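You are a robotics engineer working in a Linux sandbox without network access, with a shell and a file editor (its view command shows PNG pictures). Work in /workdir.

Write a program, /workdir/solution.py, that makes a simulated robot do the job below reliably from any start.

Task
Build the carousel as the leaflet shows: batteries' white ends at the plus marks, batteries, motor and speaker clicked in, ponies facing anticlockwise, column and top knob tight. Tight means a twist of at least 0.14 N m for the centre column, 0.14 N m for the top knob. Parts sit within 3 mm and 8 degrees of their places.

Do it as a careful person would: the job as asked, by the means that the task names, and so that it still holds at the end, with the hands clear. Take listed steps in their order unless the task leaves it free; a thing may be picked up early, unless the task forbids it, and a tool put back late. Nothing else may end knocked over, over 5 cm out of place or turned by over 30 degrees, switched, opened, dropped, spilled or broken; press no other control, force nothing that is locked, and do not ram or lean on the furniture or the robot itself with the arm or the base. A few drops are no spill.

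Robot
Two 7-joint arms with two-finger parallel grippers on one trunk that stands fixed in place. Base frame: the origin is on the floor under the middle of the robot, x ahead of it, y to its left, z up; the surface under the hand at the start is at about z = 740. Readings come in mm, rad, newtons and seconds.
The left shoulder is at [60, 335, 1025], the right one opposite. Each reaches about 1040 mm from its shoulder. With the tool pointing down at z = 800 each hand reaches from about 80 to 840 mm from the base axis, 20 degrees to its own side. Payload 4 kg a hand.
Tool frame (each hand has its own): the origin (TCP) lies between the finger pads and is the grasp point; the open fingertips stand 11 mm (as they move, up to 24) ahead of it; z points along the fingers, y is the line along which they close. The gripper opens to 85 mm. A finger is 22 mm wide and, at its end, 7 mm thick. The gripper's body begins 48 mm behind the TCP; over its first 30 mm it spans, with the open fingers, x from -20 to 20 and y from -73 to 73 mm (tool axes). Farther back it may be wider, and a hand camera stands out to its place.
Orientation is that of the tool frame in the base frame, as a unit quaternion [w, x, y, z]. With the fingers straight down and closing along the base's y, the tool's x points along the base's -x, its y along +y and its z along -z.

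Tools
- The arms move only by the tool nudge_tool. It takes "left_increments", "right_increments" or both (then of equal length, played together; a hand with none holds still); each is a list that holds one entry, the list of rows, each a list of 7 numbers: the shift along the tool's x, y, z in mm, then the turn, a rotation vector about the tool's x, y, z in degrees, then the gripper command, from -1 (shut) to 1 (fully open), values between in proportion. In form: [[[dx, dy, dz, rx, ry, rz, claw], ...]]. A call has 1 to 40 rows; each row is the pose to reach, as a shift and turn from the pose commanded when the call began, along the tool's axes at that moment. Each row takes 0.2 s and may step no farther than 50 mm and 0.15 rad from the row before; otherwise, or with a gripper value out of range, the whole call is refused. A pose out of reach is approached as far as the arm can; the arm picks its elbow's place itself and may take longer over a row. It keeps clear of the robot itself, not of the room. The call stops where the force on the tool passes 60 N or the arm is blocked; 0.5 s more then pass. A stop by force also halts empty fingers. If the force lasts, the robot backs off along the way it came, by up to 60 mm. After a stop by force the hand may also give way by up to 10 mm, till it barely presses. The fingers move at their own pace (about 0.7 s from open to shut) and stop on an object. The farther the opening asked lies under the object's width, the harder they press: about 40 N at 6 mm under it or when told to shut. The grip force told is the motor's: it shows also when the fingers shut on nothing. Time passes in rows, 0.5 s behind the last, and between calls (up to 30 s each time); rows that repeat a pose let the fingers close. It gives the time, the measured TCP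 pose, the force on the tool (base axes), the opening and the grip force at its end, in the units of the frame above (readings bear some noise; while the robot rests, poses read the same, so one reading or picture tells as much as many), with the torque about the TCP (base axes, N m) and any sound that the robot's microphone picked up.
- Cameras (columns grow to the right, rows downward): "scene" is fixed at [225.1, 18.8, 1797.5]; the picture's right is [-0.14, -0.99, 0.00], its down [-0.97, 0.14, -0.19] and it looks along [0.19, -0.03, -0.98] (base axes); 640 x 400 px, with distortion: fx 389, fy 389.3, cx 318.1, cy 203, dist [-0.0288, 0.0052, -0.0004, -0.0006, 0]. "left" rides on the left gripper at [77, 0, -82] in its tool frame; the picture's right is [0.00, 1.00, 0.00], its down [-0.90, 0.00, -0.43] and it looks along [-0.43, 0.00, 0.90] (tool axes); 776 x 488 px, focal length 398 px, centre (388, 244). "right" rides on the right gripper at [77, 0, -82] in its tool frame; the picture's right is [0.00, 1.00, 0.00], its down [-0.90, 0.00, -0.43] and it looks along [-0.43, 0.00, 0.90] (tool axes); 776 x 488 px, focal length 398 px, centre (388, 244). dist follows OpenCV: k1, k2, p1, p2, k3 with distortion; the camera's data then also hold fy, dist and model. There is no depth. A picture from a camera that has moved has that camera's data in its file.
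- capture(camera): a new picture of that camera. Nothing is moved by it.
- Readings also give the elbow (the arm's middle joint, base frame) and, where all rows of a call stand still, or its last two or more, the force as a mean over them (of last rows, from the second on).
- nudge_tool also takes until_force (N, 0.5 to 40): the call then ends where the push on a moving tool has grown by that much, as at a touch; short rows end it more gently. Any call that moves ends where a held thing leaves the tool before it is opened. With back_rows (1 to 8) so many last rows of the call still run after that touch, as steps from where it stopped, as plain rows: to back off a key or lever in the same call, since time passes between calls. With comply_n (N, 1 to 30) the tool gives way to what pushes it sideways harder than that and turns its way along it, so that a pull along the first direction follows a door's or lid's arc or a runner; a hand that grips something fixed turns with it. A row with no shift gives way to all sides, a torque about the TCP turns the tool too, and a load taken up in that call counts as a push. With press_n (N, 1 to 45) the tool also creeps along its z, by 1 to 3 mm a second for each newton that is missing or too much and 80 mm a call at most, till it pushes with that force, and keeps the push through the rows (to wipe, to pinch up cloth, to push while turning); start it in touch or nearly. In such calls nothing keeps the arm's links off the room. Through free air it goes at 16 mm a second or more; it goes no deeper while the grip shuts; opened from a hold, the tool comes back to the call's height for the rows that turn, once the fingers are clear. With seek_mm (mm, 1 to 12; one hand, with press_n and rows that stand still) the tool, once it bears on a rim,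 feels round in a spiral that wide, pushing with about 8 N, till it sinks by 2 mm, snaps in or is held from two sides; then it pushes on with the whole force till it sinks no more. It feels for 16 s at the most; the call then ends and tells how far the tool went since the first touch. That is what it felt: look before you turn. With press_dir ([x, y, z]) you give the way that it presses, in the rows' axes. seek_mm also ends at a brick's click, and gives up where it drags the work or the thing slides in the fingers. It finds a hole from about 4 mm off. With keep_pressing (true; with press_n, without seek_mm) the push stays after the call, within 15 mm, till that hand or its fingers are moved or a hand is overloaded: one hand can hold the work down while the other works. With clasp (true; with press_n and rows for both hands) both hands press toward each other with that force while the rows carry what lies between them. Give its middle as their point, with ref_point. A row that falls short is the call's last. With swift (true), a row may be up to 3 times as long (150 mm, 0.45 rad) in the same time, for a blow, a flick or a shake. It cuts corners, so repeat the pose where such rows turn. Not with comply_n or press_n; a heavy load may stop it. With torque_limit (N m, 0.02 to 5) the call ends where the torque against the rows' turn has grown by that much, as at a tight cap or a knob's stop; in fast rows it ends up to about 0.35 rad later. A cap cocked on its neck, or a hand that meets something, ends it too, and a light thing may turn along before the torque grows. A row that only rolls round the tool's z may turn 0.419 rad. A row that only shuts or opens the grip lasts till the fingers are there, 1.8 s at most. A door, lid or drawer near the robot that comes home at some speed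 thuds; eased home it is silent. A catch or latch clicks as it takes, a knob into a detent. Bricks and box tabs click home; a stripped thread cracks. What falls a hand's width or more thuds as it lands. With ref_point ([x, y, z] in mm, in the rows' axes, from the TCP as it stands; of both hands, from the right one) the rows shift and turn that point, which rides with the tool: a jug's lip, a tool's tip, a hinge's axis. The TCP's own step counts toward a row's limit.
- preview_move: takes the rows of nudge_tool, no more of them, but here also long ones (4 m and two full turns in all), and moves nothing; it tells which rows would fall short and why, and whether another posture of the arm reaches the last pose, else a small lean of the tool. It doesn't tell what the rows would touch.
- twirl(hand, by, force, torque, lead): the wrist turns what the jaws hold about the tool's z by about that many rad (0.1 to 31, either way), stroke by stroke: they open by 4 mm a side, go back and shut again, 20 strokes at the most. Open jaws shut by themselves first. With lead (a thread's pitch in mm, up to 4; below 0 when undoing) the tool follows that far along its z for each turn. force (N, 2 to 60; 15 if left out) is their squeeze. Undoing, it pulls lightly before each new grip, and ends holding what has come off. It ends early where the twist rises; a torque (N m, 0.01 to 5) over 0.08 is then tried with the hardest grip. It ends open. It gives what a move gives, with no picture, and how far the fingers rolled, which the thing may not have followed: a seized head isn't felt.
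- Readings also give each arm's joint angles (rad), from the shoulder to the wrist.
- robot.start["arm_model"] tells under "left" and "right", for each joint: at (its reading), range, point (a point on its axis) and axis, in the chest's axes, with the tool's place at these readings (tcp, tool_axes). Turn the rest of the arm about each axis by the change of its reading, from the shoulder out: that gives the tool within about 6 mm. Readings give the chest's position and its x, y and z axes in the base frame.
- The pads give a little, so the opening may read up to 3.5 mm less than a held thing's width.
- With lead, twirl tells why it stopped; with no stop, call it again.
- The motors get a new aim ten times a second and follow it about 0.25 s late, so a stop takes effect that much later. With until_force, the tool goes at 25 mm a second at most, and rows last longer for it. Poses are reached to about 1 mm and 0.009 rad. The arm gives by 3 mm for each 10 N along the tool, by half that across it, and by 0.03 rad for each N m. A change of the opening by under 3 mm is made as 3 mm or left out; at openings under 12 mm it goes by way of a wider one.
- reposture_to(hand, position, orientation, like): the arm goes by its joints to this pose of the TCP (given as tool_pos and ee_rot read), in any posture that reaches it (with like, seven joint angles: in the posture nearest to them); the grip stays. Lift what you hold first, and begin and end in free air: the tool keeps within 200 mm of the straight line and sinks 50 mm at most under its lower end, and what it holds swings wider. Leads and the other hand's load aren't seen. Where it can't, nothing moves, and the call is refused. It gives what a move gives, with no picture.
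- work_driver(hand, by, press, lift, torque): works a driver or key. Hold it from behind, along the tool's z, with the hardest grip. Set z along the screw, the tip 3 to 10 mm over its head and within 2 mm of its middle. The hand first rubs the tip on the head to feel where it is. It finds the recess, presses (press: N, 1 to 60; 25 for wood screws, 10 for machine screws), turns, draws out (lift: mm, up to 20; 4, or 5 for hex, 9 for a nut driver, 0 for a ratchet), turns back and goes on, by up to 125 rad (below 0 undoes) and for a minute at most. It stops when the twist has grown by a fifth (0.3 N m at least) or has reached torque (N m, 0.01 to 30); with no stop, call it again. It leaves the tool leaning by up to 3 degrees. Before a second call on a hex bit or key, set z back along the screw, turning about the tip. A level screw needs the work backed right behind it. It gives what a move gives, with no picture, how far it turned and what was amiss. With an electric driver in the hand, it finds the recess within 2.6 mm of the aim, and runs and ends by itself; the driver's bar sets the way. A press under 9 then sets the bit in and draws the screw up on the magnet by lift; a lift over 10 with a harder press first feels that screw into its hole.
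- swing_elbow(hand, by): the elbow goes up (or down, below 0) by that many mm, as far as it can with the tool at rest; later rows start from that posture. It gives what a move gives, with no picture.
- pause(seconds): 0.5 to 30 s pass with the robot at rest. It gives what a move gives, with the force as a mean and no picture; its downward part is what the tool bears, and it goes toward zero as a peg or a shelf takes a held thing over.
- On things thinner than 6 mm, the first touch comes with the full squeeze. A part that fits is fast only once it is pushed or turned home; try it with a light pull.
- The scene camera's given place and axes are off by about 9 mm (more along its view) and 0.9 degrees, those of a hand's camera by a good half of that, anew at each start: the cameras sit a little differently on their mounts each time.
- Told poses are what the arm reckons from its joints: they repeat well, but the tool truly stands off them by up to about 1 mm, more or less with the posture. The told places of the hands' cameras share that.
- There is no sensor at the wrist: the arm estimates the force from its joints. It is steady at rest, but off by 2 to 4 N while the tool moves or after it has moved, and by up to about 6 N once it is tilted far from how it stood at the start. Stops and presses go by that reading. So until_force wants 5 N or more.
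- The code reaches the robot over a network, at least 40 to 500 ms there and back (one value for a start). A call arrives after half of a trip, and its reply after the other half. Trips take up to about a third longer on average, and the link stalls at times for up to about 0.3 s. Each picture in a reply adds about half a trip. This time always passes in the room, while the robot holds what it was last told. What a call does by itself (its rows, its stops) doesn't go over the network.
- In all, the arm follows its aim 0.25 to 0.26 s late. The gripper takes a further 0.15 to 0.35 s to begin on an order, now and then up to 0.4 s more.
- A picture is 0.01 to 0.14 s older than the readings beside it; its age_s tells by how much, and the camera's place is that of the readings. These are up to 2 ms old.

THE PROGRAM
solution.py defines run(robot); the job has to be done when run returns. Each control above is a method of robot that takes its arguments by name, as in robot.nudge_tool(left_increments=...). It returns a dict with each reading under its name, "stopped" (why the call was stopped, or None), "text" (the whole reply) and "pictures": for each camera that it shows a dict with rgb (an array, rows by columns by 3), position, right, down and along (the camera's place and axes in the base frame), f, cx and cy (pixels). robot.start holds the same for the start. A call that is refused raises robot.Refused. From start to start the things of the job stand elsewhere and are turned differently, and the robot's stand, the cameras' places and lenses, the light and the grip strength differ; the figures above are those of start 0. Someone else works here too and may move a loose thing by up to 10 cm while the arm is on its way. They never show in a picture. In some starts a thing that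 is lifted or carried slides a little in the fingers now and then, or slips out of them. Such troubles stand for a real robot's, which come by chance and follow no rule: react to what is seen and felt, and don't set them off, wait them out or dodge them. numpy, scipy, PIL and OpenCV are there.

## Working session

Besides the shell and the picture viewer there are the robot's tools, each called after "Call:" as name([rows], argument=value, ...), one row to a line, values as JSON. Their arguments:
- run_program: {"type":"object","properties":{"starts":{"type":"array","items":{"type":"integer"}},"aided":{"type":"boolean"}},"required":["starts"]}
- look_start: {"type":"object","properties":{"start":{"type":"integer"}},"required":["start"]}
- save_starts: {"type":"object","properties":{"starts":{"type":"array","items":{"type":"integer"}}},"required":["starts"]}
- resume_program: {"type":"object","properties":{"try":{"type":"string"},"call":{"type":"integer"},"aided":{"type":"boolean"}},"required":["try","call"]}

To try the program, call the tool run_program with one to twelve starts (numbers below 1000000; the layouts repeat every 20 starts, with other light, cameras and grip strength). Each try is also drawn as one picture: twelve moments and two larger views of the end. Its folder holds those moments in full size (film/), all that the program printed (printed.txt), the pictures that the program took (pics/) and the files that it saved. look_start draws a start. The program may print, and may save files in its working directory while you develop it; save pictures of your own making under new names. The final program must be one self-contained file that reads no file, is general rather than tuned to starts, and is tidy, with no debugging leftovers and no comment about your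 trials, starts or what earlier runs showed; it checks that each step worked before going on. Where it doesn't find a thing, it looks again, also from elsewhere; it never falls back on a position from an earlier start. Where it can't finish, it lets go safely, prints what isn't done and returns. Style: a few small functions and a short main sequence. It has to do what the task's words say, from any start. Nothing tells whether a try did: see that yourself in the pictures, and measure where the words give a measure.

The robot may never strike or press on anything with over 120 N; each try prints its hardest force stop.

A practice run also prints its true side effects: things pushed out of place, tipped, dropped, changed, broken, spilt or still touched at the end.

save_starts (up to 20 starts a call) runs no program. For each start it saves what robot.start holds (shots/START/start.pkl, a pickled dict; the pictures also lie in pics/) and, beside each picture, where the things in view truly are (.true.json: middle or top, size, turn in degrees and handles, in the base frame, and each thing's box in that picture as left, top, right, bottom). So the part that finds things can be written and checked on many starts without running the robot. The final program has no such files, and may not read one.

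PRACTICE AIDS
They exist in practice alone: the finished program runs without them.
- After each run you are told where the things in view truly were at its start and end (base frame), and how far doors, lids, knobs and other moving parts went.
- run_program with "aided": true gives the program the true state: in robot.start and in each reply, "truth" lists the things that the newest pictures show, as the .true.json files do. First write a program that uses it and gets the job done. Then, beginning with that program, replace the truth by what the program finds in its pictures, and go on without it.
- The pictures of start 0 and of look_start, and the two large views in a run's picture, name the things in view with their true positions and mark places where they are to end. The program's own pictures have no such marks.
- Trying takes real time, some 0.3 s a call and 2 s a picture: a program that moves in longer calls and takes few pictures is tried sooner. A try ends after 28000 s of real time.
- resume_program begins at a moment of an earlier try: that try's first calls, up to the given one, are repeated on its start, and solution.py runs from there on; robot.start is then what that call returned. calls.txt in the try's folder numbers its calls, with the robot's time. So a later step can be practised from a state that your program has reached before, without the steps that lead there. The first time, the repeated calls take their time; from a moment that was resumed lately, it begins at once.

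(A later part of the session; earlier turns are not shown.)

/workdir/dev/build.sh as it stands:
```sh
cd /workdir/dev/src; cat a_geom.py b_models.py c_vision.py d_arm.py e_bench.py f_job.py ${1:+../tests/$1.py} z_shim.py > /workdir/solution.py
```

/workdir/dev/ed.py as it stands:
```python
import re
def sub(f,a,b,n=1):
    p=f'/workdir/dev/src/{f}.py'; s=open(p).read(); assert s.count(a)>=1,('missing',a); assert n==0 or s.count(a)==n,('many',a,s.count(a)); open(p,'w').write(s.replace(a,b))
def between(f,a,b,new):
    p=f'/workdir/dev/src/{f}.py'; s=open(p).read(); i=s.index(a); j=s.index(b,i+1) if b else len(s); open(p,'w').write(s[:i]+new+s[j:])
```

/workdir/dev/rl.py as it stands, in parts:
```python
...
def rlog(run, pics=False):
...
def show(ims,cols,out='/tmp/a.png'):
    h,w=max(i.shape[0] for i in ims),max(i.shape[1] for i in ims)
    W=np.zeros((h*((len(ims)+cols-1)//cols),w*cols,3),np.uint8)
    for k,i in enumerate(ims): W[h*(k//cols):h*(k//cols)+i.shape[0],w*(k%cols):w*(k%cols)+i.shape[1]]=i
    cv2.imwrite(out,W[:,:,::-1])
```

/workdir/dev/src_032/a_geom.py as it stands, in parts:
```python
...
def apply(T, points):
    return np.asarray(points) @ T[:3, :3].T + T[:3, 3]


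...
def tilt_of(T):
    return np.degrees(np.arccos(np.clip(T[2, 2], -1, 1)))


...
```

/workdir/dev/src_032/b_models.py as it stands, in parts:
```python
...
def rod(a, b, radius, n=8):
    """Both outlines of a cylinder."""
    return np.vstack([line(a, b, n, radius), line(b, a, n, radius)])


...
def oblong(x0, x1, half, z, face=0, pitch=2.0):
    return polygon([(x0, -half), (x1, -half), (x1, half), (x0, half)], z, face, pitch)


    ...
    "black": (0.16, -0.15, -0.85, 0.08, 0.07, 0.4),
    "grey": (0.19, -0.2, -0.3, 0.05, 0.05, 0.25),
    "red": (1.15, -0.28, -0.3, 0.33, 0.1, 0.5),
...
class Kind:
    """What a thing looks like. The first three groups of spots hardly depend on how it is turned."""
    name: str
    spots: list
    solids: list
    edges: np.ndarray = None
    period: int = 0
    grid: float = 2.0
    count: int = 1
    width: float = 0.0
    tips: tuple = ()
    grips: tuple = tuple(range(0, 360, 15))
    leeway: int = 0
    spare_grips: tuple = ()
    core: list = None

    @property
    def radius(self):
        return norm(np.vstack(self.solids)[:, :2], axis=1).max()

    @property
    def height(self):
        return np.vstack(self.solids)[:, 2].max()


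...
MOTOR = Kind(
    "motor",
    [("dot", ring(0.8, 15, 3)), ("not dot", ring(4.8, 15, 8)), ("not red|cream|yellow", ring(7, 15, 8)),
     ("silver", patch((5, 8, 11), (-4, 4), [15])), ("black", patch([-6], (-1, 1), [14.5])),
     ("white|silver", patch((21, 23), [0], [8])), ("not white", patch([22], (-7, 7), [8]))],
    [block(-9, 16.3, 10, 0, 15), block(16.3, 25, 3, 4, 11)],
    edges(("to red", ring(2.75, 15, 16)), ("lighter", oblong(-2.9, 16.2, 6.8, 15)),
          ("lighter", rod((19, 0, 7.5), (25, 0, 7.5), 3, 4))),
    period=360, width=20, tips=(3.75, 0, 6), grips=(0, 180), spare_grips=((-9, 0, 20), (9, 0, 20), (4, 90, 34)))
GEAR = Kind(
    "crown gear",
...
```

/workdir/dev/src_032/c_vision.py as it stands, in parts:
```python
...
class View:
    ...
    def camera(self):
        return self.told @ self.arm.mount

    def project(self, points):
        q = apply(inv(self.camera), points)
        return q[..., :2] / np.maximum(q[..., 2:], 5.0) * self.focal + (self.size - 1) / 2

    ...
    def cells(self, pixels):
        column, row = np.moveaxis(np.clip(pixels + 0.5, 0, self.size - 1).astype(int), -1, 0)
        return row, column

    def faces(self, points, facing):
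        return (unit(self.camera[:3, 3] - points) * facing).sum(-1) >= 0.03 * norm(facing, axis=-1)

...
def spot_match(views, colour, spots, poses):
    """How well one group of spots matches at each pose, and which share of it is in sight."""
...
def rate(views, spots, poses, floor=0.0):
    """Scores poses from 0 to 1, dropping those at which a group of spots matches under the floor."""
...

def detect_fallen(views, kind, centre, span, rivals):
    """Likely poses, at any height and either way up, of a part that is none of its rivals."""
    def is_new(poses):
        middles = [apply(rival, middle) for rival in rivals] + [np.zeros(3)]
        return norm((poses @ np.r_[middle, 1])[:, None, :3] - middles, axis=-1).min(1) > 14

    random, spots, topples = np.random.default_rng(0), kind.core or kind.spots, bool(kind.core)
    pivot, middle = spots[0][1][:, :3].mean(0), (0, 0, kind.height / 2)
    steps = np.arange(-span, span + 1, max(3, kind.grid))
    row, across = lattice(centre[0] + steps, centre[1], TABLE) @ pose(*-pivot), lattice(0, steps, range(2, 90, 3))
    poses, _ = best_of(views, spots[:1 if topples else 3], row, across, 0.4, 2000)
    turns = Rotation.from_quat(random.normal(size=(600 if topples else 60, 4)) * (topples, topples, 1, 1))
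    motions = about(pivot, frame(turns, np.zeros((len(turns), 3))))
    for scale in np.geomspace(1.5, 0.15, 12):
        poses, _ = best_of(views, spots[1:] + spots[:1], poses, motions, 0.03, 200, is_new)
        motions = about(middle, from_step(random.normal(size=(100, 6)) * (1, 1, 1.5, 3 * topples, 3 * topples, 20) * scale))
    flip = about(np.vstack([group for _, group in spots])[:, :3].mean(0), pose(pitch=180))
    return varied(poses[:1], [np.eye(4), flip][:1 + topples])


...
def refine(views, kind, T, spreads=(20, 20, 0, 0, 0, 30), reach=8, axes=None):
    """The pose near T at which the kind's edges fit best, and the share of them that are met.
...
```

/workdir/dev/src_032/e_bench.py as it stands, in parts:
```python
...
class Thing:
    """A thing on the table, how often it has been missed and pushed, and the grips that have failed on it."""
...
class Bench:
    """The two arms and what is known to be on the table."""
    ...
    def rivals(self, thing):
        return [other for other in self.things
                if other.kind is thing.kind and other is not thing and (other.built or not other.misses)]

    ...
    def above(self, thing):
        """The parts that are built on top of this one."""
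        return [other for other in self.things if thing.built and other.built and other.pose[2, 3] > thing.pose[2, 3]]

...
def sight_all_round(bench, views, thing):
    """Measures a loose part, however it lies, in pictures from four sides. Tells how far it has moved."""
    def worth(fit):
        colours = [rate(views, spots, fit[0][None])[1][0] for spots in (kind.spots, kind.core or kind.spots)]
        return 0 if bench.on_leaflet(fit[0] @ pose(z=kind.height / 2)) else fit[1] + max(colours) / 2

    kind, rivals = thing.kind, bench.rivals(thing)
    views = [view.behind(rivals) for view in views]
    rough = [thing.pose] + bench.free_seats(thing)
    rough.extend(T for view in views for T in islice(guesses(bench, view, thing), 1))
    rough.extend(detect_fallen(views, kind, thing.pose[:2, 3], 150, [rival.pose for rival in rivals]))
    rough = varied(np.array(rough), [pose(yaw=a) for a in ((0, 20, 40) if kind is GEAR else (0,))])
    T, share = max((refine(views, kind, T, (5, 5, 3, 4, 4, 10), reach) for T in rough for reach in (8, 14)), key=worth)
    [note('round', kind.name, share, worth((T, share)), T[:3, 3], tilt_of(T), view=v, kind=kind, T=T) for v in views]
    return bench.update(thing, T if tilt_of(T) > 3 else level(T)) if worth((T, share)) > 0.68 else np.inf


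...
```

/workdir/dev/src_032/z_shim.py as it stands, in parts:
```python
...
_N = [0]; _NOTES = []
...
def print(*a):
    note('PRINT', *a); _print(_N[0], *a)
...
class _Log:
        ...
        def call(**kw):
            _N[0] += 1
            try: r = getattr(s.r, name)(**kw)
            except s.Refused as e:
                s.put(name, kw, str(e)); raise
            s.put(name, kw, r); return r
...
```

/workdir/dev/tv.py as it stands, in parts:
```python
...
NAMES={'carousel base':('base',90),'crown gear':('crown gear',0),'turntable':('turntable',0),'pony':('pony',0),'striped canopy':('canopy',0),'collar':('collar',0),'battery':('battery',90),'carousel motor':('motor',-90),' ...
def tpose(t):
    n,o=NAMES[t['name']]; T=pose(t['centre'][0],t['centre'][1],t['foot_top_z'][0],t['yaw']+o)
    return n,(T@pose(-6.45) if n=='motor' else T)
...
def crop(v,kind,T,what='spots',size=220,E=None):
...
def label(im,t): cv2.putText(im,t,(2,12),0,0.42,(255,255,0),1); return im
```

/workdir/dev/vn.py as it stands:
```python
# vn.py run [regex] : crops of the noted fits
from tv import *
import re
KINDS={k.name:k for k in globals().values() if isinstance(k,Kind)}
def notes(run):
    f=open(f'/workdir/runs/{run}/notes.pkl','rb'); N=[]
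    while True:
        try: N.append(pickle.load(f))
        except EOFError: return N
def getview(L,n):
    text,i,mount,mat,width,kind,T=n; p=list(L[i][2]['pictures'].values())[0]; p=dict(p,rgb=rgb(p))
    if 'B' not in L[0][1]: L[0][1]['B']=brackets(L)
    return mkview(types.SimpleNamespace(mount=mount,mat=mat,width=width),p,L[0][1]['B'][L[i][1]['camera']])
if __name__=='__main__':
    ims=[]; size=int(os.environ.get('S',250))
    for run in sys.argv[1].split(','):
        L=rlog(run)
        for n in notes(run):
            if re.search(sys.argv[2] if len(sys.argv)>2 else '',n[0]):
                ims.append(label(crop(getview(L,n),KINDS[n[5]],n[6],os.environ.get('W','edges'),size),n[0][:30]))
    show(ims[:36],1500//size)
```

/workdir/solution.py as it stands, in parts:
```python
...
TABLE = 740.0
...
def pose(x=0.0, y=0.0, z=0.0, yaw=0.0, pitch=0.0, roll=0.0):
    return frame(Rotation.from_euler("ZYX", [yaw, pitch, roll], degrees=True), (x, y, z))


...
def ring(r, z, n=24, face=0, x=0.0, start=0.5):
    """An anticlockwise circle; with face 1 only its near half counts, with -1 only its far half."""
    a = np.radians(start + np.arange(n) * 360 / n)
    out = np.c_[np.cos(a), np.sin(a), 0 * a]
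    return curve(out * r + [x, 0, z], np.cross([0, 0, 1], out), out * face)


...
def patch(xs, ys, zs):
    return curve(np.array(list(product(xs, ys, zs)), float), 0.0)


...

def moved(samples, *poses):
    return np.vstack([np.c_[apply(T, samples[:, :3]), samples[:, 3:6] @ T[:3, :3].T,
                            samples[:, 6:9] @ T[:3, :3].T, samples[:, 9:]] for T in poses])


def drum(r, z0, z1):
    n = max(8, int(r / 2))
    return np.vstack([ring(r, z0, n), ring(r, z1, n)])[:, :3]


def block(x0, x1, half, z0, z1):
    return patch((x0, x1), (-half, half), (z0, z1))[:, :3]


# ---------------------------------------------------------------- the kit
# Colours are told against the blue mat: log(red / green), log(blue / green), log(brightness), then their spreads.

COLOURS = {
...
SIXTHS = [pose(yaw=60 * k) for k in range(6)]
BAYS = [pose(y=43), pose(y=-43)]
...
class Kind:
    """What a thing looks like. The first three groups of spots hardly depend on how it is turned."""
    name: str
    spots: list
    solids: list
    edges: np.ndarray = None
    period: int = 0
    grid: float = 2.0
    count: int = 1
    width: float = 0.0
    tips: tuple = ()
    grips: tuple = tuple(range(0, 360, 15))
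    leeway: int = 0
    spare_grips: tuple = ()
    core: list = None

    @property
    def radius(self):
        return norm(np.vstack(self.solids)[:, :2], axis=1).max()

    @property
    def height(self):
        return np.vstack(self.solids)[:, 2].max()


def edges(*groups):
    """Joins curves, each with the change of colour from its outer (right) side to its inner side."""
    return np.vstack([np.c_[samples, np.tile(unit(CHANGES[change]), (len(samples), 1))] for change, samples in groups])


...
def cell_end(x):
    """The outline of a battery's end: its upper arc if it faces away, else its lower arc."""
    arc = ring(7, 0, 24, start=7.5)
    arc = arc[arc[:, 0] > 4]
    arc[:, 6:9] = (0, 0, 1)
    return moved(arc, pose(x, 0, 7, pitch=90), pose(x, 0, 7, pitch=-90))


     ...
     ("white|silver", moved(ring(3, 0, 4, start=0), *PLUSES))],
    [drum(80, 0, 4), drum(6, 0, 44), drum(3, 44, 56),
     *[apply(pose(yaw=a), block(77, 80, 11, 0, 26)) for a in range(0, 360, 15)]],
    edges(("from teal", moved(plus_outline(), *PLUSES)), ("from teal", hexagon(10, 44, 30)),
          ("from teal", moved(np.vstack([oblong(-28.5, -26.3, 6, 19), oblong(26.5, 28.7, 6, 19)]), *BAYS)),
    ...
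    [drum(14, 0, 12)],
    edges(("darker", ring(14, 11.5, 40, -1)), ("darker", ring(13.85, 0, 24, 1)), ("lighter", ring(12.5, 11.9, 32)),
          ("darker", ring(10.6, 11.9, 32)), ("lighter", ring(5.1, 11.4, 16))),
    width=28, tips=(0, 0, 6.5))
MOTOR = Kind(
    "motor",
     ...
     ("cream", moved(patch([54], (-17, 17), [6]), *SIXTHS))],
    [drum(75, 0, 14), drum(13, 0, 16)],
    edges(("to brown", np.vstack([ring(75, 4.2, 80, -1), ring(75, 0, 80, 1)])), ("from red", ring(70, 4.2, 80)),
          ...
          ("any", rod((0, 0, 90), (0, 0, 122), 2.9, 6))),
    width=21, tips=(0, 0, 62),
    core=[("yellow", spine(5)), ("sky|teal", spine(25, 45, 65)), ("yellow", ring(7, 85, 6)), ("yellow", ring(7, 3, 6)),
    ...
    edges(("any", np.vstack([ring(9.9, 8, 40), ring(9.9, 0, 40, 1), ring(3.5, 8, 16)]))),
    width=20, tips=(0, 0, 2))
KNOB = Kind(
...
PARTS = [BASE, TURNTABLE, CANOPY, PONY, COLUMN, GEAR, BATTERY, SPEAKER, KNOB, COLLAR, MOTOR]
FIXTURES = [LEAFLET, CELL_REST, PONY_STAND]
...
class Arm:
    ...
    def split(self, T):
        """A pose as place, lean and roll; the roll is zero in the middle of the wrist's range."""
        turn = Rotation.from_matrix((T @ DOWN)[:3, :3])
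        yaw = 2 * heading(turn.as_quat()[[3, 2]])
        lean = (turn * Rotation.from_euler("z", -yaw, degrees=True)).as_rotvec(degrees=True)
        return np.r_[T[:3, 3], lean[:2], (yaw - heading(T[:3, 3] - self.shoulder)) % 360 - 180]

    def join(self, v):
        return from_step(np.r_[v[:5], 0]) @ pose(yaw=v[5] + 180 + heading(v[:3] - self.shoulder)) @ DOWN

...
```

Call:
resume_program(try="032_start61", call=70, aided=true)

```text
start 61: the program ran to its end; ended at 285 s after 25 calls; force stops 0; side effects: none; picture: runs/033_start61/film.png
truly, at the start (base frame, mm): carousel base middle [625.0, 18.0, 768.0], turned -85.0 degrees; crown gear middle [476.0, 26.0, 748.0], turned -24.0 degrees; turntable middle [667.0, 215.0, 748.0], turned 76.0 degrees; pony middle [403.0, 296.0, 787.0], turned -54.0 degrees; pony middle [441.0, 243.0, 787.0], turned -54.0 degrees; pony middle [480.0, 189.0, 787.0], turned -54.0 degrees; pony middle [443.0, 325.0, 787.0], turned -54.0 degrees; pony middle [482.0, 272.0, 787.0], turned -54.0 degrees; pony middle [521.0, 219.0, 787.0], turned -54.0 degrees; striped canopy middle [650.0, -197.0, 760.0], turned -99.0 degrees; collar middle [490.0, -68.0, 744.0], turned 60.0 degrees; battery middle [481.0, -344.0, 747.0], turned 27.0 degrees; battery middle [504.0, -262.0, 747.0], turned -17.0 degrees; carousel motor middle [482.0, 94.0, 747.0], turned -47.0 degrees; speaker middle [429.0, 94.0, 746.0], turned 80.0 degrees; centre column middle [668.0, -349.0, 801.0], turned -56.0 degrees
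truly, at the end (base frame, mm): carousel base middle [618.0, 14.0, 768.0], turned -79.0 degrees; crown gear middle [476.0, 26.0, 748.0], turned -24.0 degrees; turntable middle [667.0, 215.0, 748.0], turned 76.0 degrees; pony middle [403.0, 296.0, 787.0], turned -54.0 degrees; pony middle [441.0, 243.0, 787.0], turned -54.0 degrees; pony middle [480.0, 189.0, 787.0], turned -54.0 degrees; pony middle [443.0, 325.0, 787.0], turned -54.0 degrees; pony middle [521.0, 219.0, 787.0], turned -54.0 degrees; striped canopy middle [650.0, -197.0, 760.0], turned -99.0 degrees; collar middle [490.0, -68.0, 744.0], turned 60.0 degrees; battery middle [481.0, -344.0, 747.0], turned 27.0 degrees; battery middle [590.0, 72.0, 751.0], turned -61.0 degrees; carousel motor middle [482.0, 94.0, 747.0], turned -47.0 degrees; speaker middle [429.0, 94.0, 746.0], turned 80.0 degrees; centre column middle [668.0, -349.0, 801.0], turned -56.0 degrees; top knob middle [427.0, -268.0, 755.0], turned 85.0 degrees
[603.0, 79.0, 751.0] -67.0 48 [([625.0, 18.0, 768.0], -85.0)]
touch [ 0.2 -0.3 -0.3] [-0.9 -0.4  0.1]
end [-20.   -9.9  -0.3] [3.5 1.9 3.8] None
[598.0, 81.0, 751.0] -64.0 45 [([622.0, 21.0, 768.0], -83.0)]
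touch [ 0.2  0.3 -0.5] [-0.2  0.5  0.2]
end [-13.1 -17.1   0.9] [1.5 2.4 5.1] None
[597.0, 80.0, 751.0] -64.0 45 [([622.0, 21.0, 768.0], -82.0)]
touch [ 0.7 -0.1 -0.5] [-0.3 -0.6  1.1]
end [ -0.9 -25.7  -6.6] [ 0.  -0.6 -0.3] None
[590.0, 72.0, 751.0] -61.0 45 [([618.0, 14.0, 768.0], -79.0)]
```

View /tmp/a.png

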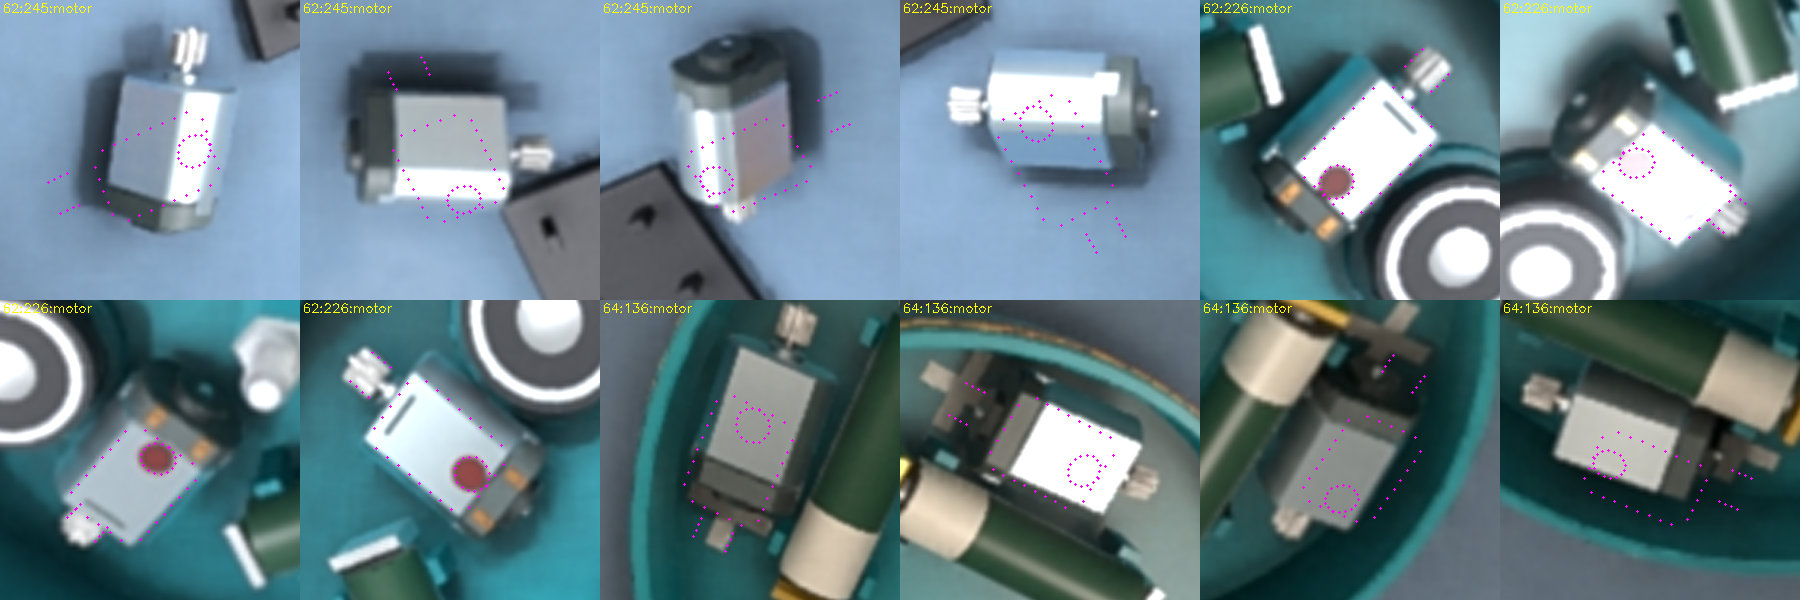

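```bash
cd /workdir/dev && python - <<'E'
from vn import *
ims=[]
for run in ('032_start61','032_start64'):
    L=rlog(run); n=[n for n in notes(run) if 'sight base' in n[0]][0]; v=getview(L,n); T=n[6]
    for z in (14,):
        g=np.stack(np.meshgrid(np.arange(-85,85,.2),np.arange(85,-85,-.2),[z]),-1)[:,:,0]
        im=np.clip(cv2.remap(v.rgb,v.project(apply(T,g)).astype(np.float32),None,cv2.INTER_CUBIC)*1.3,0,255).astype(np.uint8)
        for k in range(-80,81,10):
            for j in range(-80,81,10): cv2.circle(im,(int((k+85)*5),int((85-j)*5)),1+(k==0 or j==0),(255,0,255),-1)
        print(apply(inv(T),v.camera[:3,3])); ims.append(im)
show(ims,2)
E
```

```text
[ 77.8    0.39 225.53]
[ 80.72  -1.15 228.54]
```

View /tmp/a.png

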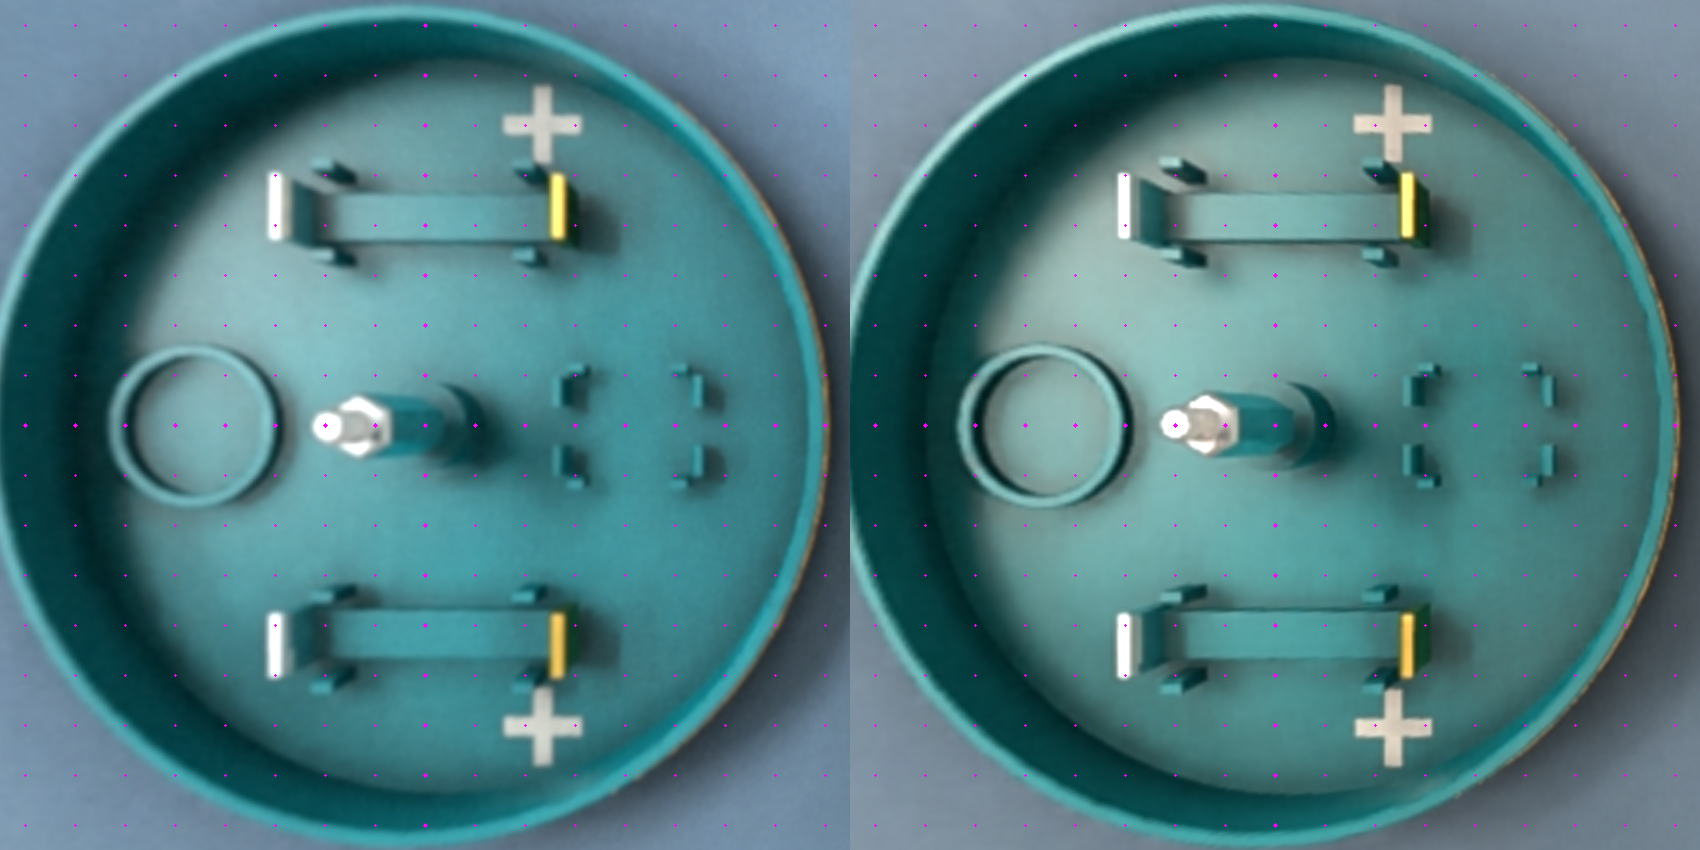

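```bash
cd /workdir/dev && cat > /tmp/e1.py <<'E'
from ed import *
# ---- models
sub('b_models','''def block(x0, x1, half, z0, z1):
    return patch((x0, x1), (-half, half), (z0, z1))[:, :3]
''','''def block(x0, x1, half, z0, z1):
    return patch((x0, x1), (-half, half), (z0, z1))[:, :3]


def copies(solid, poses):
    return [apply(T, solid) for T in poses]
''')
sub('b_models','''    [drum(80, 0, 4), drum(6, 0, 44), drum(3, 44, 56),
     *[apply(pose(yaw=a), block(77, 80, 11, 0, 26)) for a in range(0, 360, 15)]],
''','''    [drum(80, 0, 4), drum(6, 0, 44), drum(3, 44, 56), drum(16.7, 0, 9) - (50, 0, 0), block(26, 56, 12, 0, 9),
     *copies(block(18, 29, 10, 0, 17), BAYS), *copies(block(-29, -18, 10, 0, 17), BAYS),
     *copies(block(77, 80, 11, 0, 26), [pose(yaw=a) for a in range(0, 360, 15)])],
''')
sub('b_models','[drum(75, 0, 14), drum(13, 0, 16)]','[drum(75, 0, 4.2), drum(13, 0, 16), *copies(block(48, 60, 8, 0, 14), SIXTHS)]')
sub('b_models','''    spare_grips: tuple = ()
''','''    spare_grips: tuple = ()
    shank: int = 0
''')
sub('b_models','width=21, tips=(0, 0, 62),','width=21, tips=(0, 0, 62), shank=45,')
between('b_models','''    edges(("darker", ring(14, 11.5, 40, -1))''','MOTOR = Kind(','''    edges(("darker", ring(14, 11.5, 40, -1)), ("darker", ring(13.85, 0, 24, 1)), ("darker", upper(ring(10.6, 11.9, 32))),
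          ("lighter", upper(ring(12.5, 11.9, 32), ring(5.1, 11.4, 16)))),
    width=28, tips=(0, 0, 6.5),
    core=[("black|silver", ring(8, 6, 6)), ("black", ring(12, 2, 12)), ("not mat", ring(12.5, 10.5, 12)),
          ("silver", upper(ring(11.4, 12, 12), ring(2, 13, 4))), ("black", upper(ring(7.8, 12, 8))),
          ("not black", np.vstack([ring(18, -3, 12), ring(18, 15, 12)]))])
''')
sub('b_models','''def moved(samples''','''def upper(*curves):
    """Curves that are seen only from above."""
    samples = np.vstack(curves)
    samples[:, 6:9] = (0, 0, 1)
    return samples


def moved(samples''')
sub('b_models','''    arc = arc[arc[:, 0] > 4]
    arc[:, 6:9] = (0, 0, 1)
    return moved(arc, ''','''    return moved(upper(arc[arc[:, 0] > 4]), ''')
sub('b_models','''    width=20, tips=(0, 0, 2))''','''    width=20, tips=(0, 0, 2),
    core=[("cream", ring(6, 4, 6)), ("cream", np.vstack([ring(8.5, 1, 12), ring(8.5, 7, 12)])),
          ("not cream", np.vstack([ring(12.5, -2, 12), ring(12.5, 10, 12)]))])''')
E
PYTHONPATH=. python /tmp/e1.py && sh build.sh && cat > t_round.py <<'E'
# t_round.py run:call,call.. : the all-round measurement on logged views, with the true rivals
from vn import *
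os.makedirs('/tmp/fake',exist_ok=True); os.chdir('/tmp/fake'); _crop=crop
exec(open('/workdir/solution.py').read()); print=_print; KINDS={k.name:k for k in PARTS+FIXTURES}
Bench.free_seats=lambda s,t:[]
ims=[]
for arg in sys.argv[1:]:
  run,calls=arg.split(':'); L=rlog(run); N=notes(run)
  if not calls[0].isdigit(): calls=','.join(sorted({n[0].split()[0] for n in N if 'round '+calls in n[0]},key=int)[:1])
  for c in map(int,filter(None,calls.split(','))):
    ns=[n for n in N if n[0].split()[:2]==[str(c),'round']]; V=[getview(L,n) for n in ns]; kind=KINDS[ns[0][5]]
    for v in V: v.n=0
    tr={tuple(t['centre']):t for n in ns for t in L[n[1]][2]['truth'] if NAMES.get(t['name'],[0])[0]==kind.name}.values()
    ctr=np.mean([apply(v.tool,(0,0,150)) for v in V],0); me=min([t for t in tr if t['tilt']>4 or kind.count==1] or [None],key=lambda t:t and norm(t['centre'][:2]-ctr[:2]))
    b=Bench(types.SimpleNamespace(start=L[0][2])); thing=Thing(kind,pose(*ctr[:2],TABLE))
    b.things=[thing]+[Thing(kind,tpose(t)[1]) for t in tr if t is not me and t['tilt']<15]
    t0=time.time(); _N[0]=c; ch=sight_all_round(b,V,thing); print(run,open('notes.txt').read().split('\n')[-2],'%.0fs'%(time.time()-t0),ch<np.inf,apply(thing.pose,(0,0,kind.height/2)).round(),me and (me['centre'],me['tilt']))
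    if ch<np.inf: ims+=[label(crop(v,kind,thing.pose,'edges',185),str(c)) for v in V]
if ims: show(ims,8)
E
python t_round.py 032_start67:122,142 032_start71:1183,1254 032_start67:speaker 032_start62:speaker 032_start64:speaker 032_start71:speaker 032_start40:speaker 031_start61:speaker 031_start63:speaker 031_start63:collar 031_start67:collar 032_start40:collar 2>&1 | tail -20; grep -h "round" ../runs/032_start67/notes.txt | uniq | head -5;  grep -h "round collar" ../runs/032_start71/notes.txt | uniq | head
```

```text
032_start67  122 round speaker 0.39 0.40 [402.17 241.41 753.87] 131.12 32s False [504.  89. 746.] ([455.0, 99.0, 754.0], 90)
Traceback (most recent call last):
  File "/workdir/dev/t_round.py", line 11, in <module>
    ns=[n for n in N if n[0].split()[:2]==[str(c),'round']]; V=[getview(L,n) for n in ns]; kind=KINDS[ns[0][5]]
                                                                                                      ~~^^^
IndexError: list index out of range
  60 round battery 0.90 1.31 [674.86  78.13 740.44] 0.27
  70 round battery 0.88 1.28 [674.69  77.69 740.38] 0.46
 122 round speaker 0.18 0.33 [437.98 245.78 775.65] 3.75
 132 round speaker 0.24 0.36 [439.95 244.36 778.13] 1.55
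 171 round speaker 0.10 0.32 [295.11 265.98 751.3 ] 1.66
1183 round collar 0.42 0.64 [ 507.49 -349.31  737.2 ] 8.48
1194 round collar 0.41 0.64 [ 505.51 -349.5   746.41] 2.66
1232 round collar 0.46 0.67 [ 505.04 -348.38  743.3 ] 3.96
1240 round collar 0.54 0.75 [ 506.65 -346.46  741.77] 4.04
1254 round collar 0.36 0.61 [ 499.78 -341.63  748.37] 6.17
1265 round collar 0.45 0.64 [ 500.57 -350.37  744.77] 4.29
1329 round collar 0.42 0.70 [ 500.1  -350.33  748.65] 9.70
1337 round collar 0.49 0.71 [ 500.44 -347.12  745.05] 24.34
1345 round collar 0.45 0.73 [ 500.38 -351.38  749.32] 2.44
1361 round collar 0.42 0.69 [ 500.55 -351.25  748.74] 4.61
```

```bash
cd /workdir/dev && cat > /tmp/e2.py <<'E'
from ed import *
sub('b_models','''    core=[("black|silver", ring(8, 6, 6)), ("black", ring(12, 2, 12)), ("not mat", ring(12.5, 10.5, 12)),
          ("silver", upper(ring(11.4, 12, 12), ring(2, 13, 4))), ("black", upper(ring(7.8, 12, 8))),
          ("not black", np.vstack([ring(18, -3, 12), ring(18, 15, 12)]))])''','''    core=[("black", ring(5, 6, 6)), ("not black", ring(21, 6, 12)), ("black", ring(12, 2, 12)),
          ("not mat", ring(12.5, 10.5, 12)), ("not black", upper(ring(11.4, 12, 12), ring(2, 13, 4))),
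          ("black", upper(ring(7.8, 12, 8))), ("not black", np.vstack([ring(17, -3, 12), ring(17, 15, 12)]))])''')
sub('b_models','''    core=[("cream", ring(6, 4, 6)), ("cream", np.vstack([ring(8.5, 1, 12), ring(8.5, 7, 12)])),
''','''    core=[("cream", ring(3, 4, 6)), ("not cream", ring(16, 4, 12)),
          ("cream", np.vstack([ring(8.5, 1, 12), ring(8.5, 7, 12)])),
''')
sub('b_models','''    @property
    def height(self):
        return np.vstack(self.solids)[:, 2].max()
''','''    @property
    def height(self):
        return np.vstack(self.solids)[:, 2].max()

    @property
    def squat(self):
        return self.height < self.width
''')
sub('c_vision','def detect_fallen(views, kind, centre, span, rivals):\n    """Likely poses, at any height and either way up, of a part that is none of its rivals."""','def detect_fallen(views, kind, topples, centre, span, rivals):\n    """Likely poses of a part that is none of its rivals: at any height and, if it topples, any way up."""')
sub('c_vision','random, spots, topples = np.random.default_rng(0), kind.core or kind.spots, bool(kind.core)','random, spots = np.random.default_rng(0), kind.core if topples else kind.spots')
sub('c_vision','spots[:1 if topples else 3]','spots[:1 + kind.squat if topples else 3]')
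sub('e_bench','''    rough.extend(detect_fallen(views, kind, thing.pose[:2, 3], 150, [rival.pose for rival in rivals]))
''','''    for topples in {False, bool(kind.core)}:
        rough.extend(detect_fallen(views, kind, topples, thing.pose[:2, 3], 150, [rival.pose for rival in rivals]))
''')
E
PYTHONPATH=. python /tmp/e2.py && sh build.sh && python t_round.py 032_start67:122,132 032_start71:1183,1254,1337 032_start62:speaker 032_start64:speaker 032_start71:speaker 031_start63:collar 031_start67:collar 032_start40:collar 2>&1 | tail -20
```

```text
032_start67  122 round speaker 0.35 0.45 [463.71 103.95 760.54] 102.04 48s False [504.  89. 746.] ([455.0, 99.0, 754.0], 90)
032_start67  132 round speaker 0.40 0.55 [459.56 107.18 751.78] 100.68 43s False [504.  89. 746.] ([455.0, 99.0, 754.0], 90)
032_start71 1183 round collar 0.88 1.25 [ 504.81 -348.3   750.17] 90.92 28s True [ 504. -344.  750.] ([503.0, -344.0, 750.0], 90)
032_start71 1254 round collar 0.76 1.09 [ 499.85 -350.61  749.93] 90.39 24s True [ 500. -347.  750.] ([500.0, -347.0, 750.0], 90)
032_start71 1337 round collar 0.63 0.95 [ 499.58 -348.85  749.39] 78.35 21s True [ 500. -345.  750.] ([500.0, -347.0, 750.0], 90)
032_start62  202 round speaker 0.97 1.41 [ 442.74 -114.21  740.33] 0.13 36s True [ 443. -114.  746.] ([443.0, -115.0, 746.0], 0)
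032_start64  320 round speaker 0.88 1.32 [540.51 170.64 746.05] 0.30 41s True [541. 171. 752.] ([541.0, 170.0, 751.0], 0)
032_start71  129 round speaker 0.96 1.43 [407.96 -51.87 740.38] 0.54 46s True [408. -52. 746.] ([408.0, -52.0, 746.0], 0)
031_start63 1020 round collar 0.77 1.26 [ 552.91 -107.46  739.79] 0.91 35s True [ 553. -107.  744.] ([553.0, -107.0, 744.0], 0)
031_start67 1059 round collar 0.58 1.00 [482.61   2.37 740.69] 1.60 35s True [483.   2. 745.] ([482.0, 3.0, 744.0], 180)
032_start40  823 round collar 0.69 1.05 [ 495.85 -158.5   739.82] 1.36 37s True [ 496. -158.  744.] ([496.0, -159.0, 744.0], 0)
```

View /tmp/a.png

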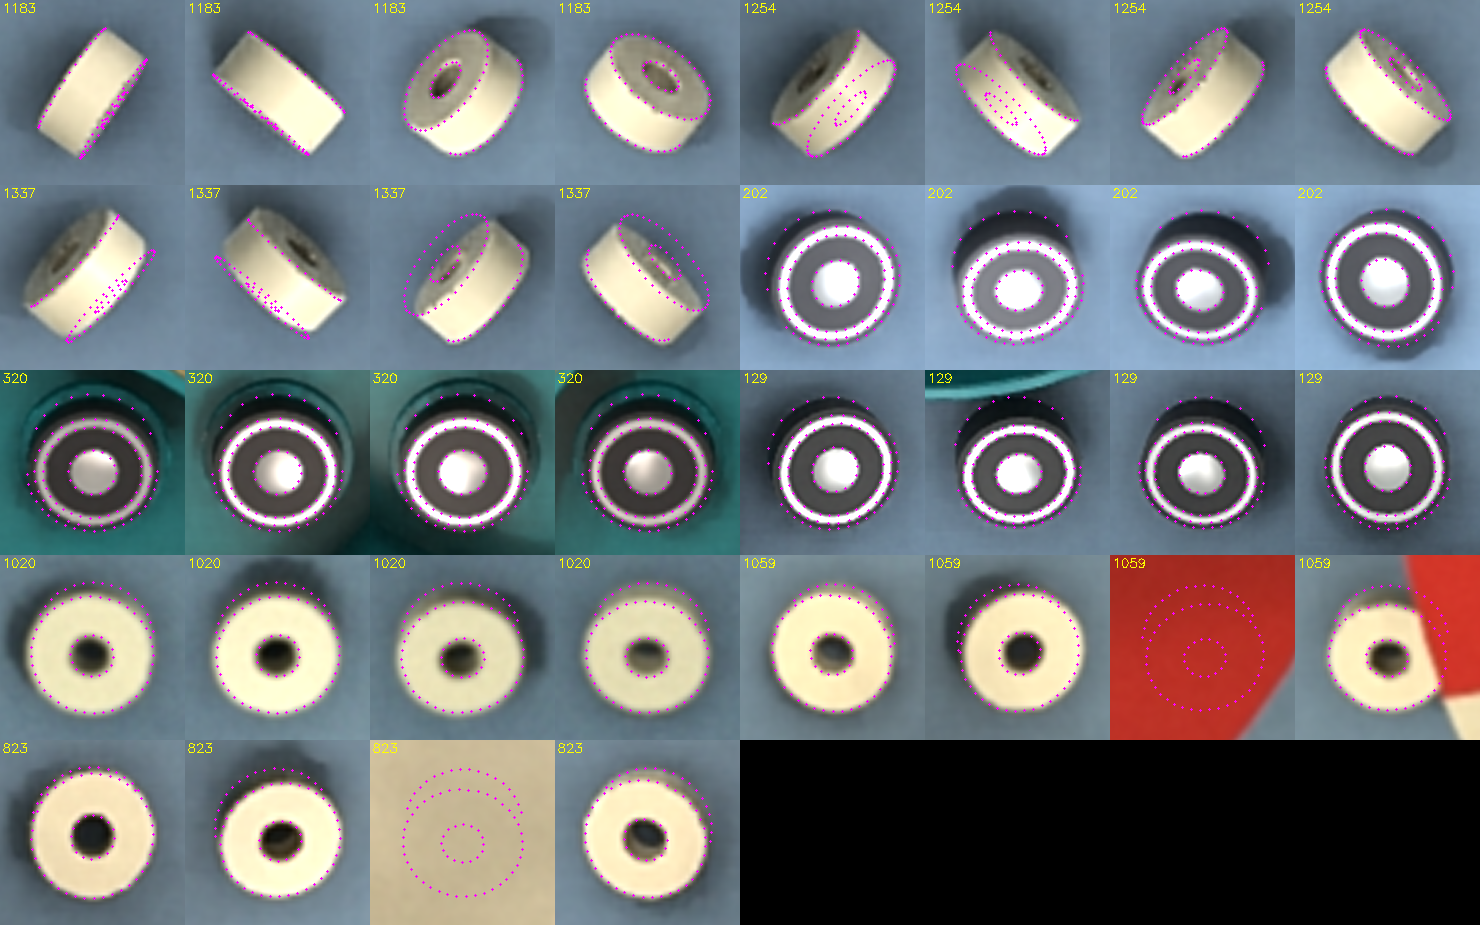

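```bash
cd /workdir/dev && cat > t_core.py <<'E'
# t_core.py run:call ... : core colour groups at the pose near the truth that fits the edges best
from vn import *
ims=[]
for arg in sys.argv[1:]:
    run,c=arg.split(':'); L=rlog(run); ns=[n for n in notes(run) if n[0].split()[:2]==[c,'round']]; V=[getview(L,n) for n in ns]; kind=KINDS[ns[0][5]]
    t=[t for n in ns for t in L[n[1]][2]['truth'] if NAMES.get(t['name'],[0])[0]==kind.name][0]
    c0=(6.45*(kind is MOTOR),0,kind.height/2)
    fits=[refine(V,kind,pose(*t['centre'],a,0,s*t['tilt'])@inv(pose(*c0)),(1,1,1,3,3,3),5) for a in range(0,360,15) for s in ((1,-1) if kind is MOTOR else (1,))]
    T,share=max(fits,key=lambda f:f[1]); print(arg,share,T[:3,3],tilt_of(T),rate(V,kind.core,T[None])[1],[(col,round(float(spot_match(V,col,g,T[None])[0][0]),2)) for col,g in kind.core])
    if os.environ.get('C'):
      for col,g in kind.core:
        F=np.vstack([(v.features[v.cells(v.project(apply(T,g[:,:3])))]-v.arm.mat)[v.faces(T[:3,3],g[:,6:9]@T[:3,:3].T)] for v in V]); 
        if len(F): print('  ',col,np.percentile(F,[10,50,90],axis=0).T.ravel())
    ims+=[label(crop(v,kind,T,'edges',185),c) for v in V]
show(ims,8)
E
C=1 python t_core.py 032_start67:122 032_start67:132
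```

```text
032_start67:122 0.6168161839916495 [456.32 104.59 754.05] 90.6137284517198 [0.24] [('black', 0.87), ('not black', 0.73), ('black', 0.66), ('not mat', 0.85), ('not black', 0.95), ('black', 0.08), ('not black', 0.84)]
   black [ 0.11  0.17  0.18 -0.14 -0.12 -0.09 -1.08 -0.65 -0.31]
   not black [-0.7   0.02  0.18 -0.16 -0.08  0.   -1.2  -0.52 -0.04]
   black [-0.01  0.14  0.17 -0.15 -0.1  -0.04 -1.32 -0.85 -0.47]
   not mat [-0.14  0.12  0.17 -0.14 -0.1  -0.   -1.25 -0.79 -0.31]
   not black [-0.04  0.01  0.08 -0.05 -0.01  0.01 -0.49 -0.27 -0.13]
   black [-0.05  0.01  0.04 -0.04 -0.03 -0.   -1.26 -1.   -0.63]
   not black [-0.41  0.01  0.14 -0.11 -0.01  0.   -1.18 -0.35 -0.08]
032_start67:132 0.5993263280931591 [456.93 104.61 753.93] 90.49992128800498 [0.31] [('black', 0.97), ('not black', 0.69), ('black', 0.67), ('not mat', 0.8), ('not black', 0.89), ('black', 0.18), ('not black', 0.84)]
   black [ 0.15  0.17  0.18 -0.15 -0.13 -0.11 -0.97 -0.65 -0.43]
   not black [-0.66  0.02  0.17 -0.15 -0.08  0.   -1.14 -0.35  0.  ]
   black [ 0.    0.14  0.18 -0.15 -0.11 -0.04 -1.4  -0.84 -0.39]
   not mat [-0.02  0.13  0.17 -0.15 -0.11 -0.01 -1.25 -0.66 -0.29]
   not black [ 0.    0.05  0.12 -0.08 -0.03  0.   -0.42 -0.26  0.03]
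   black [ 0.    0.03  0.08 -0.06 -0.04 -0.02 -1.   -0.77 -0.36]
   not black [-0.39  0.01  0.16 -0.12 -0.01  0.   -1.05 -0.38 -0.06]
```

View /tmp/a.png

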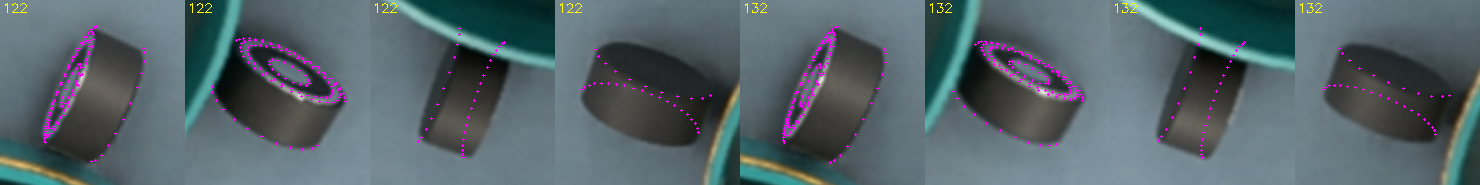

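```bash
cd /workdir/dev && cat > /tmp/e3.py <<'E'
from ed import *
sub('b_models','''    "grey": (0.19''','''    "dim": (0.03, -0.04, -1.05, 0.08, 0.06, 0.25),
    "grey": (0.19''')
between('b_models','''    core=[("black", ring(5, 6, 6))''','MOTOR = Kind(','''    core=[("black", ring(5, 6, 6)), ("not black", ring(21, 6, 12)), ("black|dim", ring(12.5, 1.5, 12)),
          ("not mat", ring(12.5, 10.5, 12)), ("not black|dim", upper(ring(11.4, 12, 12), ring(2, 13, 4))),
          ("black|dim", upper(ring(7.8, 12, 8))), ("not black", np.vstack([ring(16, -2, 12), ring(16, 14, 12)]))])
''')
between('b_models','''    edges(("to red", ring(2.75, 15, 16))''','GEAR = Kind(','''    edges(("to red", upper(ring(2.75, 15, 16))), ("lighter", upper(oblong(-2.9, 16.2, 6.8, 15))),
          ("any", moved(upper(oblong(-2.9, 16.2, 6.8, 0)), pose(roll=180))),
          ("lighter", rod((19, 0, 7.5), (25, 0, 7.5), 3, 4))),
    period=360, width=20, tips=(3.75, 0, 6), grips=(0, 180), spare_grips=((-9, 0, 20), (9, 0, 20), (4, 90, 34)),
    core=[("white|silver", patch((20.5, 22, 23.5), [0], [7.5])), ("not white", ring(7, 7.5, 8, x=22)),
          ("black|dim", patch((-7, -5), (-6, 0, 6), (4, 11))), ("not black|dim", patch((0, 7, 14), (-5, 5), [7.5])),
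          ("not mat", patch((0, 7, 14), (-6, 6), (2, 13)))])
''')
E
PYTHONPATH=. python /tmp/e3.py && sh build.sh && C=1 python t_core.py 032_start62:250 032_start67:408 032_start71:$(grep "round motor" ../runs/032_start71/notes.txt | head -1 | awk '{print $1}') 031_start64:143 031_start63:$(grep "round motor" ../runs/031_start63/notes.txt | head -1 | awk '{print $1}'); cp /tmp/a.png /tmp/b.png;  python t_round.py 032_start67:122,132,408 032_start62:250,260 032_start71:motor 031_start64:143 031_start63:motor
```

```text
032_start62:250 0.8058271874527232 [ 513.51 -152.06  753.75] 123.72814453460751 [0.65] [('white|silver', 0.96), ('not white', 0.96), ('black|dim', 0.62), ('not black|dim', 0.89), ('not mat', 0.74)]
   white|silver [ 0.18  0.18  0.19 -0.17 -0.16 -0.15  0.03  0.28  0.35]
   not white [-0.01  0.05  0.15 -0.13 -0.03  0.01 -0.69 -0.02  0.32]
   black|dim [ 0.01  0.08  0.11 -0.15 -0.13 -0.07 -1.01 -0.63 -0.03]
   not black|dim [ 0.09  0.15  0.19 -0.16 -0.13 -0.05 -0.12  0.26  0.58]
   not mat [ 0.03  0.11  0.17 -0.14 -0.11 -0.03 -0.11  0.1   0.5 ]
032_start67:408 0.6294276447356378 [569.36  18.65 755.87] 100.48827168554025 [0.54] [('white|silver', 0.98), ('not white', 0.87), ('black|dim', 0.34), ('not black|dim', 0.94), ('not mat', 0.91)]
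   white|silver [ 0.15  0.18  0.19 -0.17 -0.16 -0.14  0.12  0.26  0.33]
   not white [-0.28  0.06  0.17 -0.16 -0.11 -0.08 -0.78 -0.03  0.68]
   black|dim [-0.24  0.07  0.09 -0.17 -0.15 -0.11 -1.47 -0.45  0.15]
   not black|dim [ 0.08  0.1   0.13 -0.12 -0.11 -0.08  0.11  0.19  0.7 ]
   not mat [-0.66  0.07  0.1  -0.14 -0.11 -0.06 -0.5   0.04  0.23]
032_start71:174 0.8750305634647841 [550.14 -85.17 757.99] 122.9968115687452 [0.56] [('white|silver', 0.95), ('not white', 0.97), ('black|dim', 0.32), ('not black|dim', 0.97), ('not mat', 0.93)]
   white|silver [ 0.16  0.17  0.19 -0.18 -0.17 -0.16 -0.06  0.26  0.35]
   not white [-0.58 -0.09  0.14 -0.14 -0.1  -0.08 -0.79 -0.28  0.47]
   black|dim [-0.15  0.01  0.09 -0.16 -0.14 -0.12 -1.12 -0.53 -0.06]
   not black|dim [-0.3   0.1   0.15 -0.12 -0.12 -0.08 -0.33  0.18  0.65]
   not mat [-0.53 -0.02  0.1  -0.12 -0.11 -0.06 -0.38 -0.09  0.22]
031_start64:143 0.9539608171339489 [594.18  90.14 758.88] 179.12236722300344 [0.67] [('white|silver', 0.98), ('not white', 0.99), ('black|dim', 0.57), ('not black|dim', 0.79), ('not mat', 0.95)]
   white|silver [ 0.16  0.18  0.19 -0.17 -0.17 -0.15  0.08  0.2   0.34]
   not white [-0.65 -0.28  0.11 -0.13 -0.1  -0.08 -1.12 -0.47  0.4 ]
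   black|dim [-0.07  0.09  0.12 -0.19 -0.16 -0.14 -1.24 -0.48 -0.22]
   not black|dim [ 0.05  0.11  0.12 -0.14 -0.12 -0.09 -0.57  0.22  0.81]
   not mat [-0.08  0.1   0.12 -0.15 -0.12 -0.09 -0.88  0.14  0.8 ]
031_start63:167 0.8653389678207338 [444.26  -4.17 759.6 ] 136.35800687330857 [0.61] [('white|silver', 0.99), ('not white', 0.99), ('black|dim', 0.41), ('not black|dim', 0.97), ('not mat', 0.83)]
   white|silver [ 0.18  0.18  0.19 -0.18 -0.17 -0.16  0.15  0.35  0.43]
   not white [-0.74 -0.17  0.1  -0.13 -0.09 -0.07 -1.27 -0.51  0.16]
   black|dim [-0.02  0.07  0.1  -0.17 -0.15 -0.11 -1.09 -0.38 -0.03]
   not black|dim [-0.05  0.08  0.11 -0.13 -0.12 -0.08 -0.1   0.23  0.42]
   not mat [-0.23 -0.01  0.11 -0.13 -0.11 -0.07 -0.38  0.    0.4 ]
032_start67  122 round speaker 0.62 0.91 [456.65 104.47 754.28] 90.64 51s True [456.  99. 754.] ([455.0, 99.0, 754.0], 90)
032_start67  132 round speaker 0.60 0.90 [456.79 104.63 753.94] 90.49 47s True [456.  99. 754.] ([455.0, 99.0, 754.0], 90)
032_start67  408 round motor 0.38 0.66 [574.28  34.54 755.27] 40.09 21s False [582.  36. 748.] ([564.0, 28.0, 754.0], 101)
032_start62  250 round motor 0.43 0.76 [ 504.72 -147.14  743.44] 26.88 22s True [ 508. -149.  750.] ([505.0, -156.0, 750.0], 124)
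032_start62  260 round motor 0.45 0.78 [ 505.04 -147.09  743.49] 25.01 22s True [ 508. -149.  750.] ([505.0, -156.0, 750.0], 124)
032_start71  174 round motor 0.40 0.70 [ 560.   -107.19  766.5 ] 175.07 20s True [ 560. -107.  759.] ([541.0, -88.0, 754.0], 124)
031_start64  143 round motor 0.80 1.14 [594.12  90.41 759.17] 172.11 20s True [594.  91. 752.] ([588.0, 90.0, 751.0], 180)
031_start63  167 round motor 0.41 0.73 [448.81  29.16 760.27] 136.99 20s True [445.  26. 755.] ([446.0, 6.0, 754.0], 138)
```

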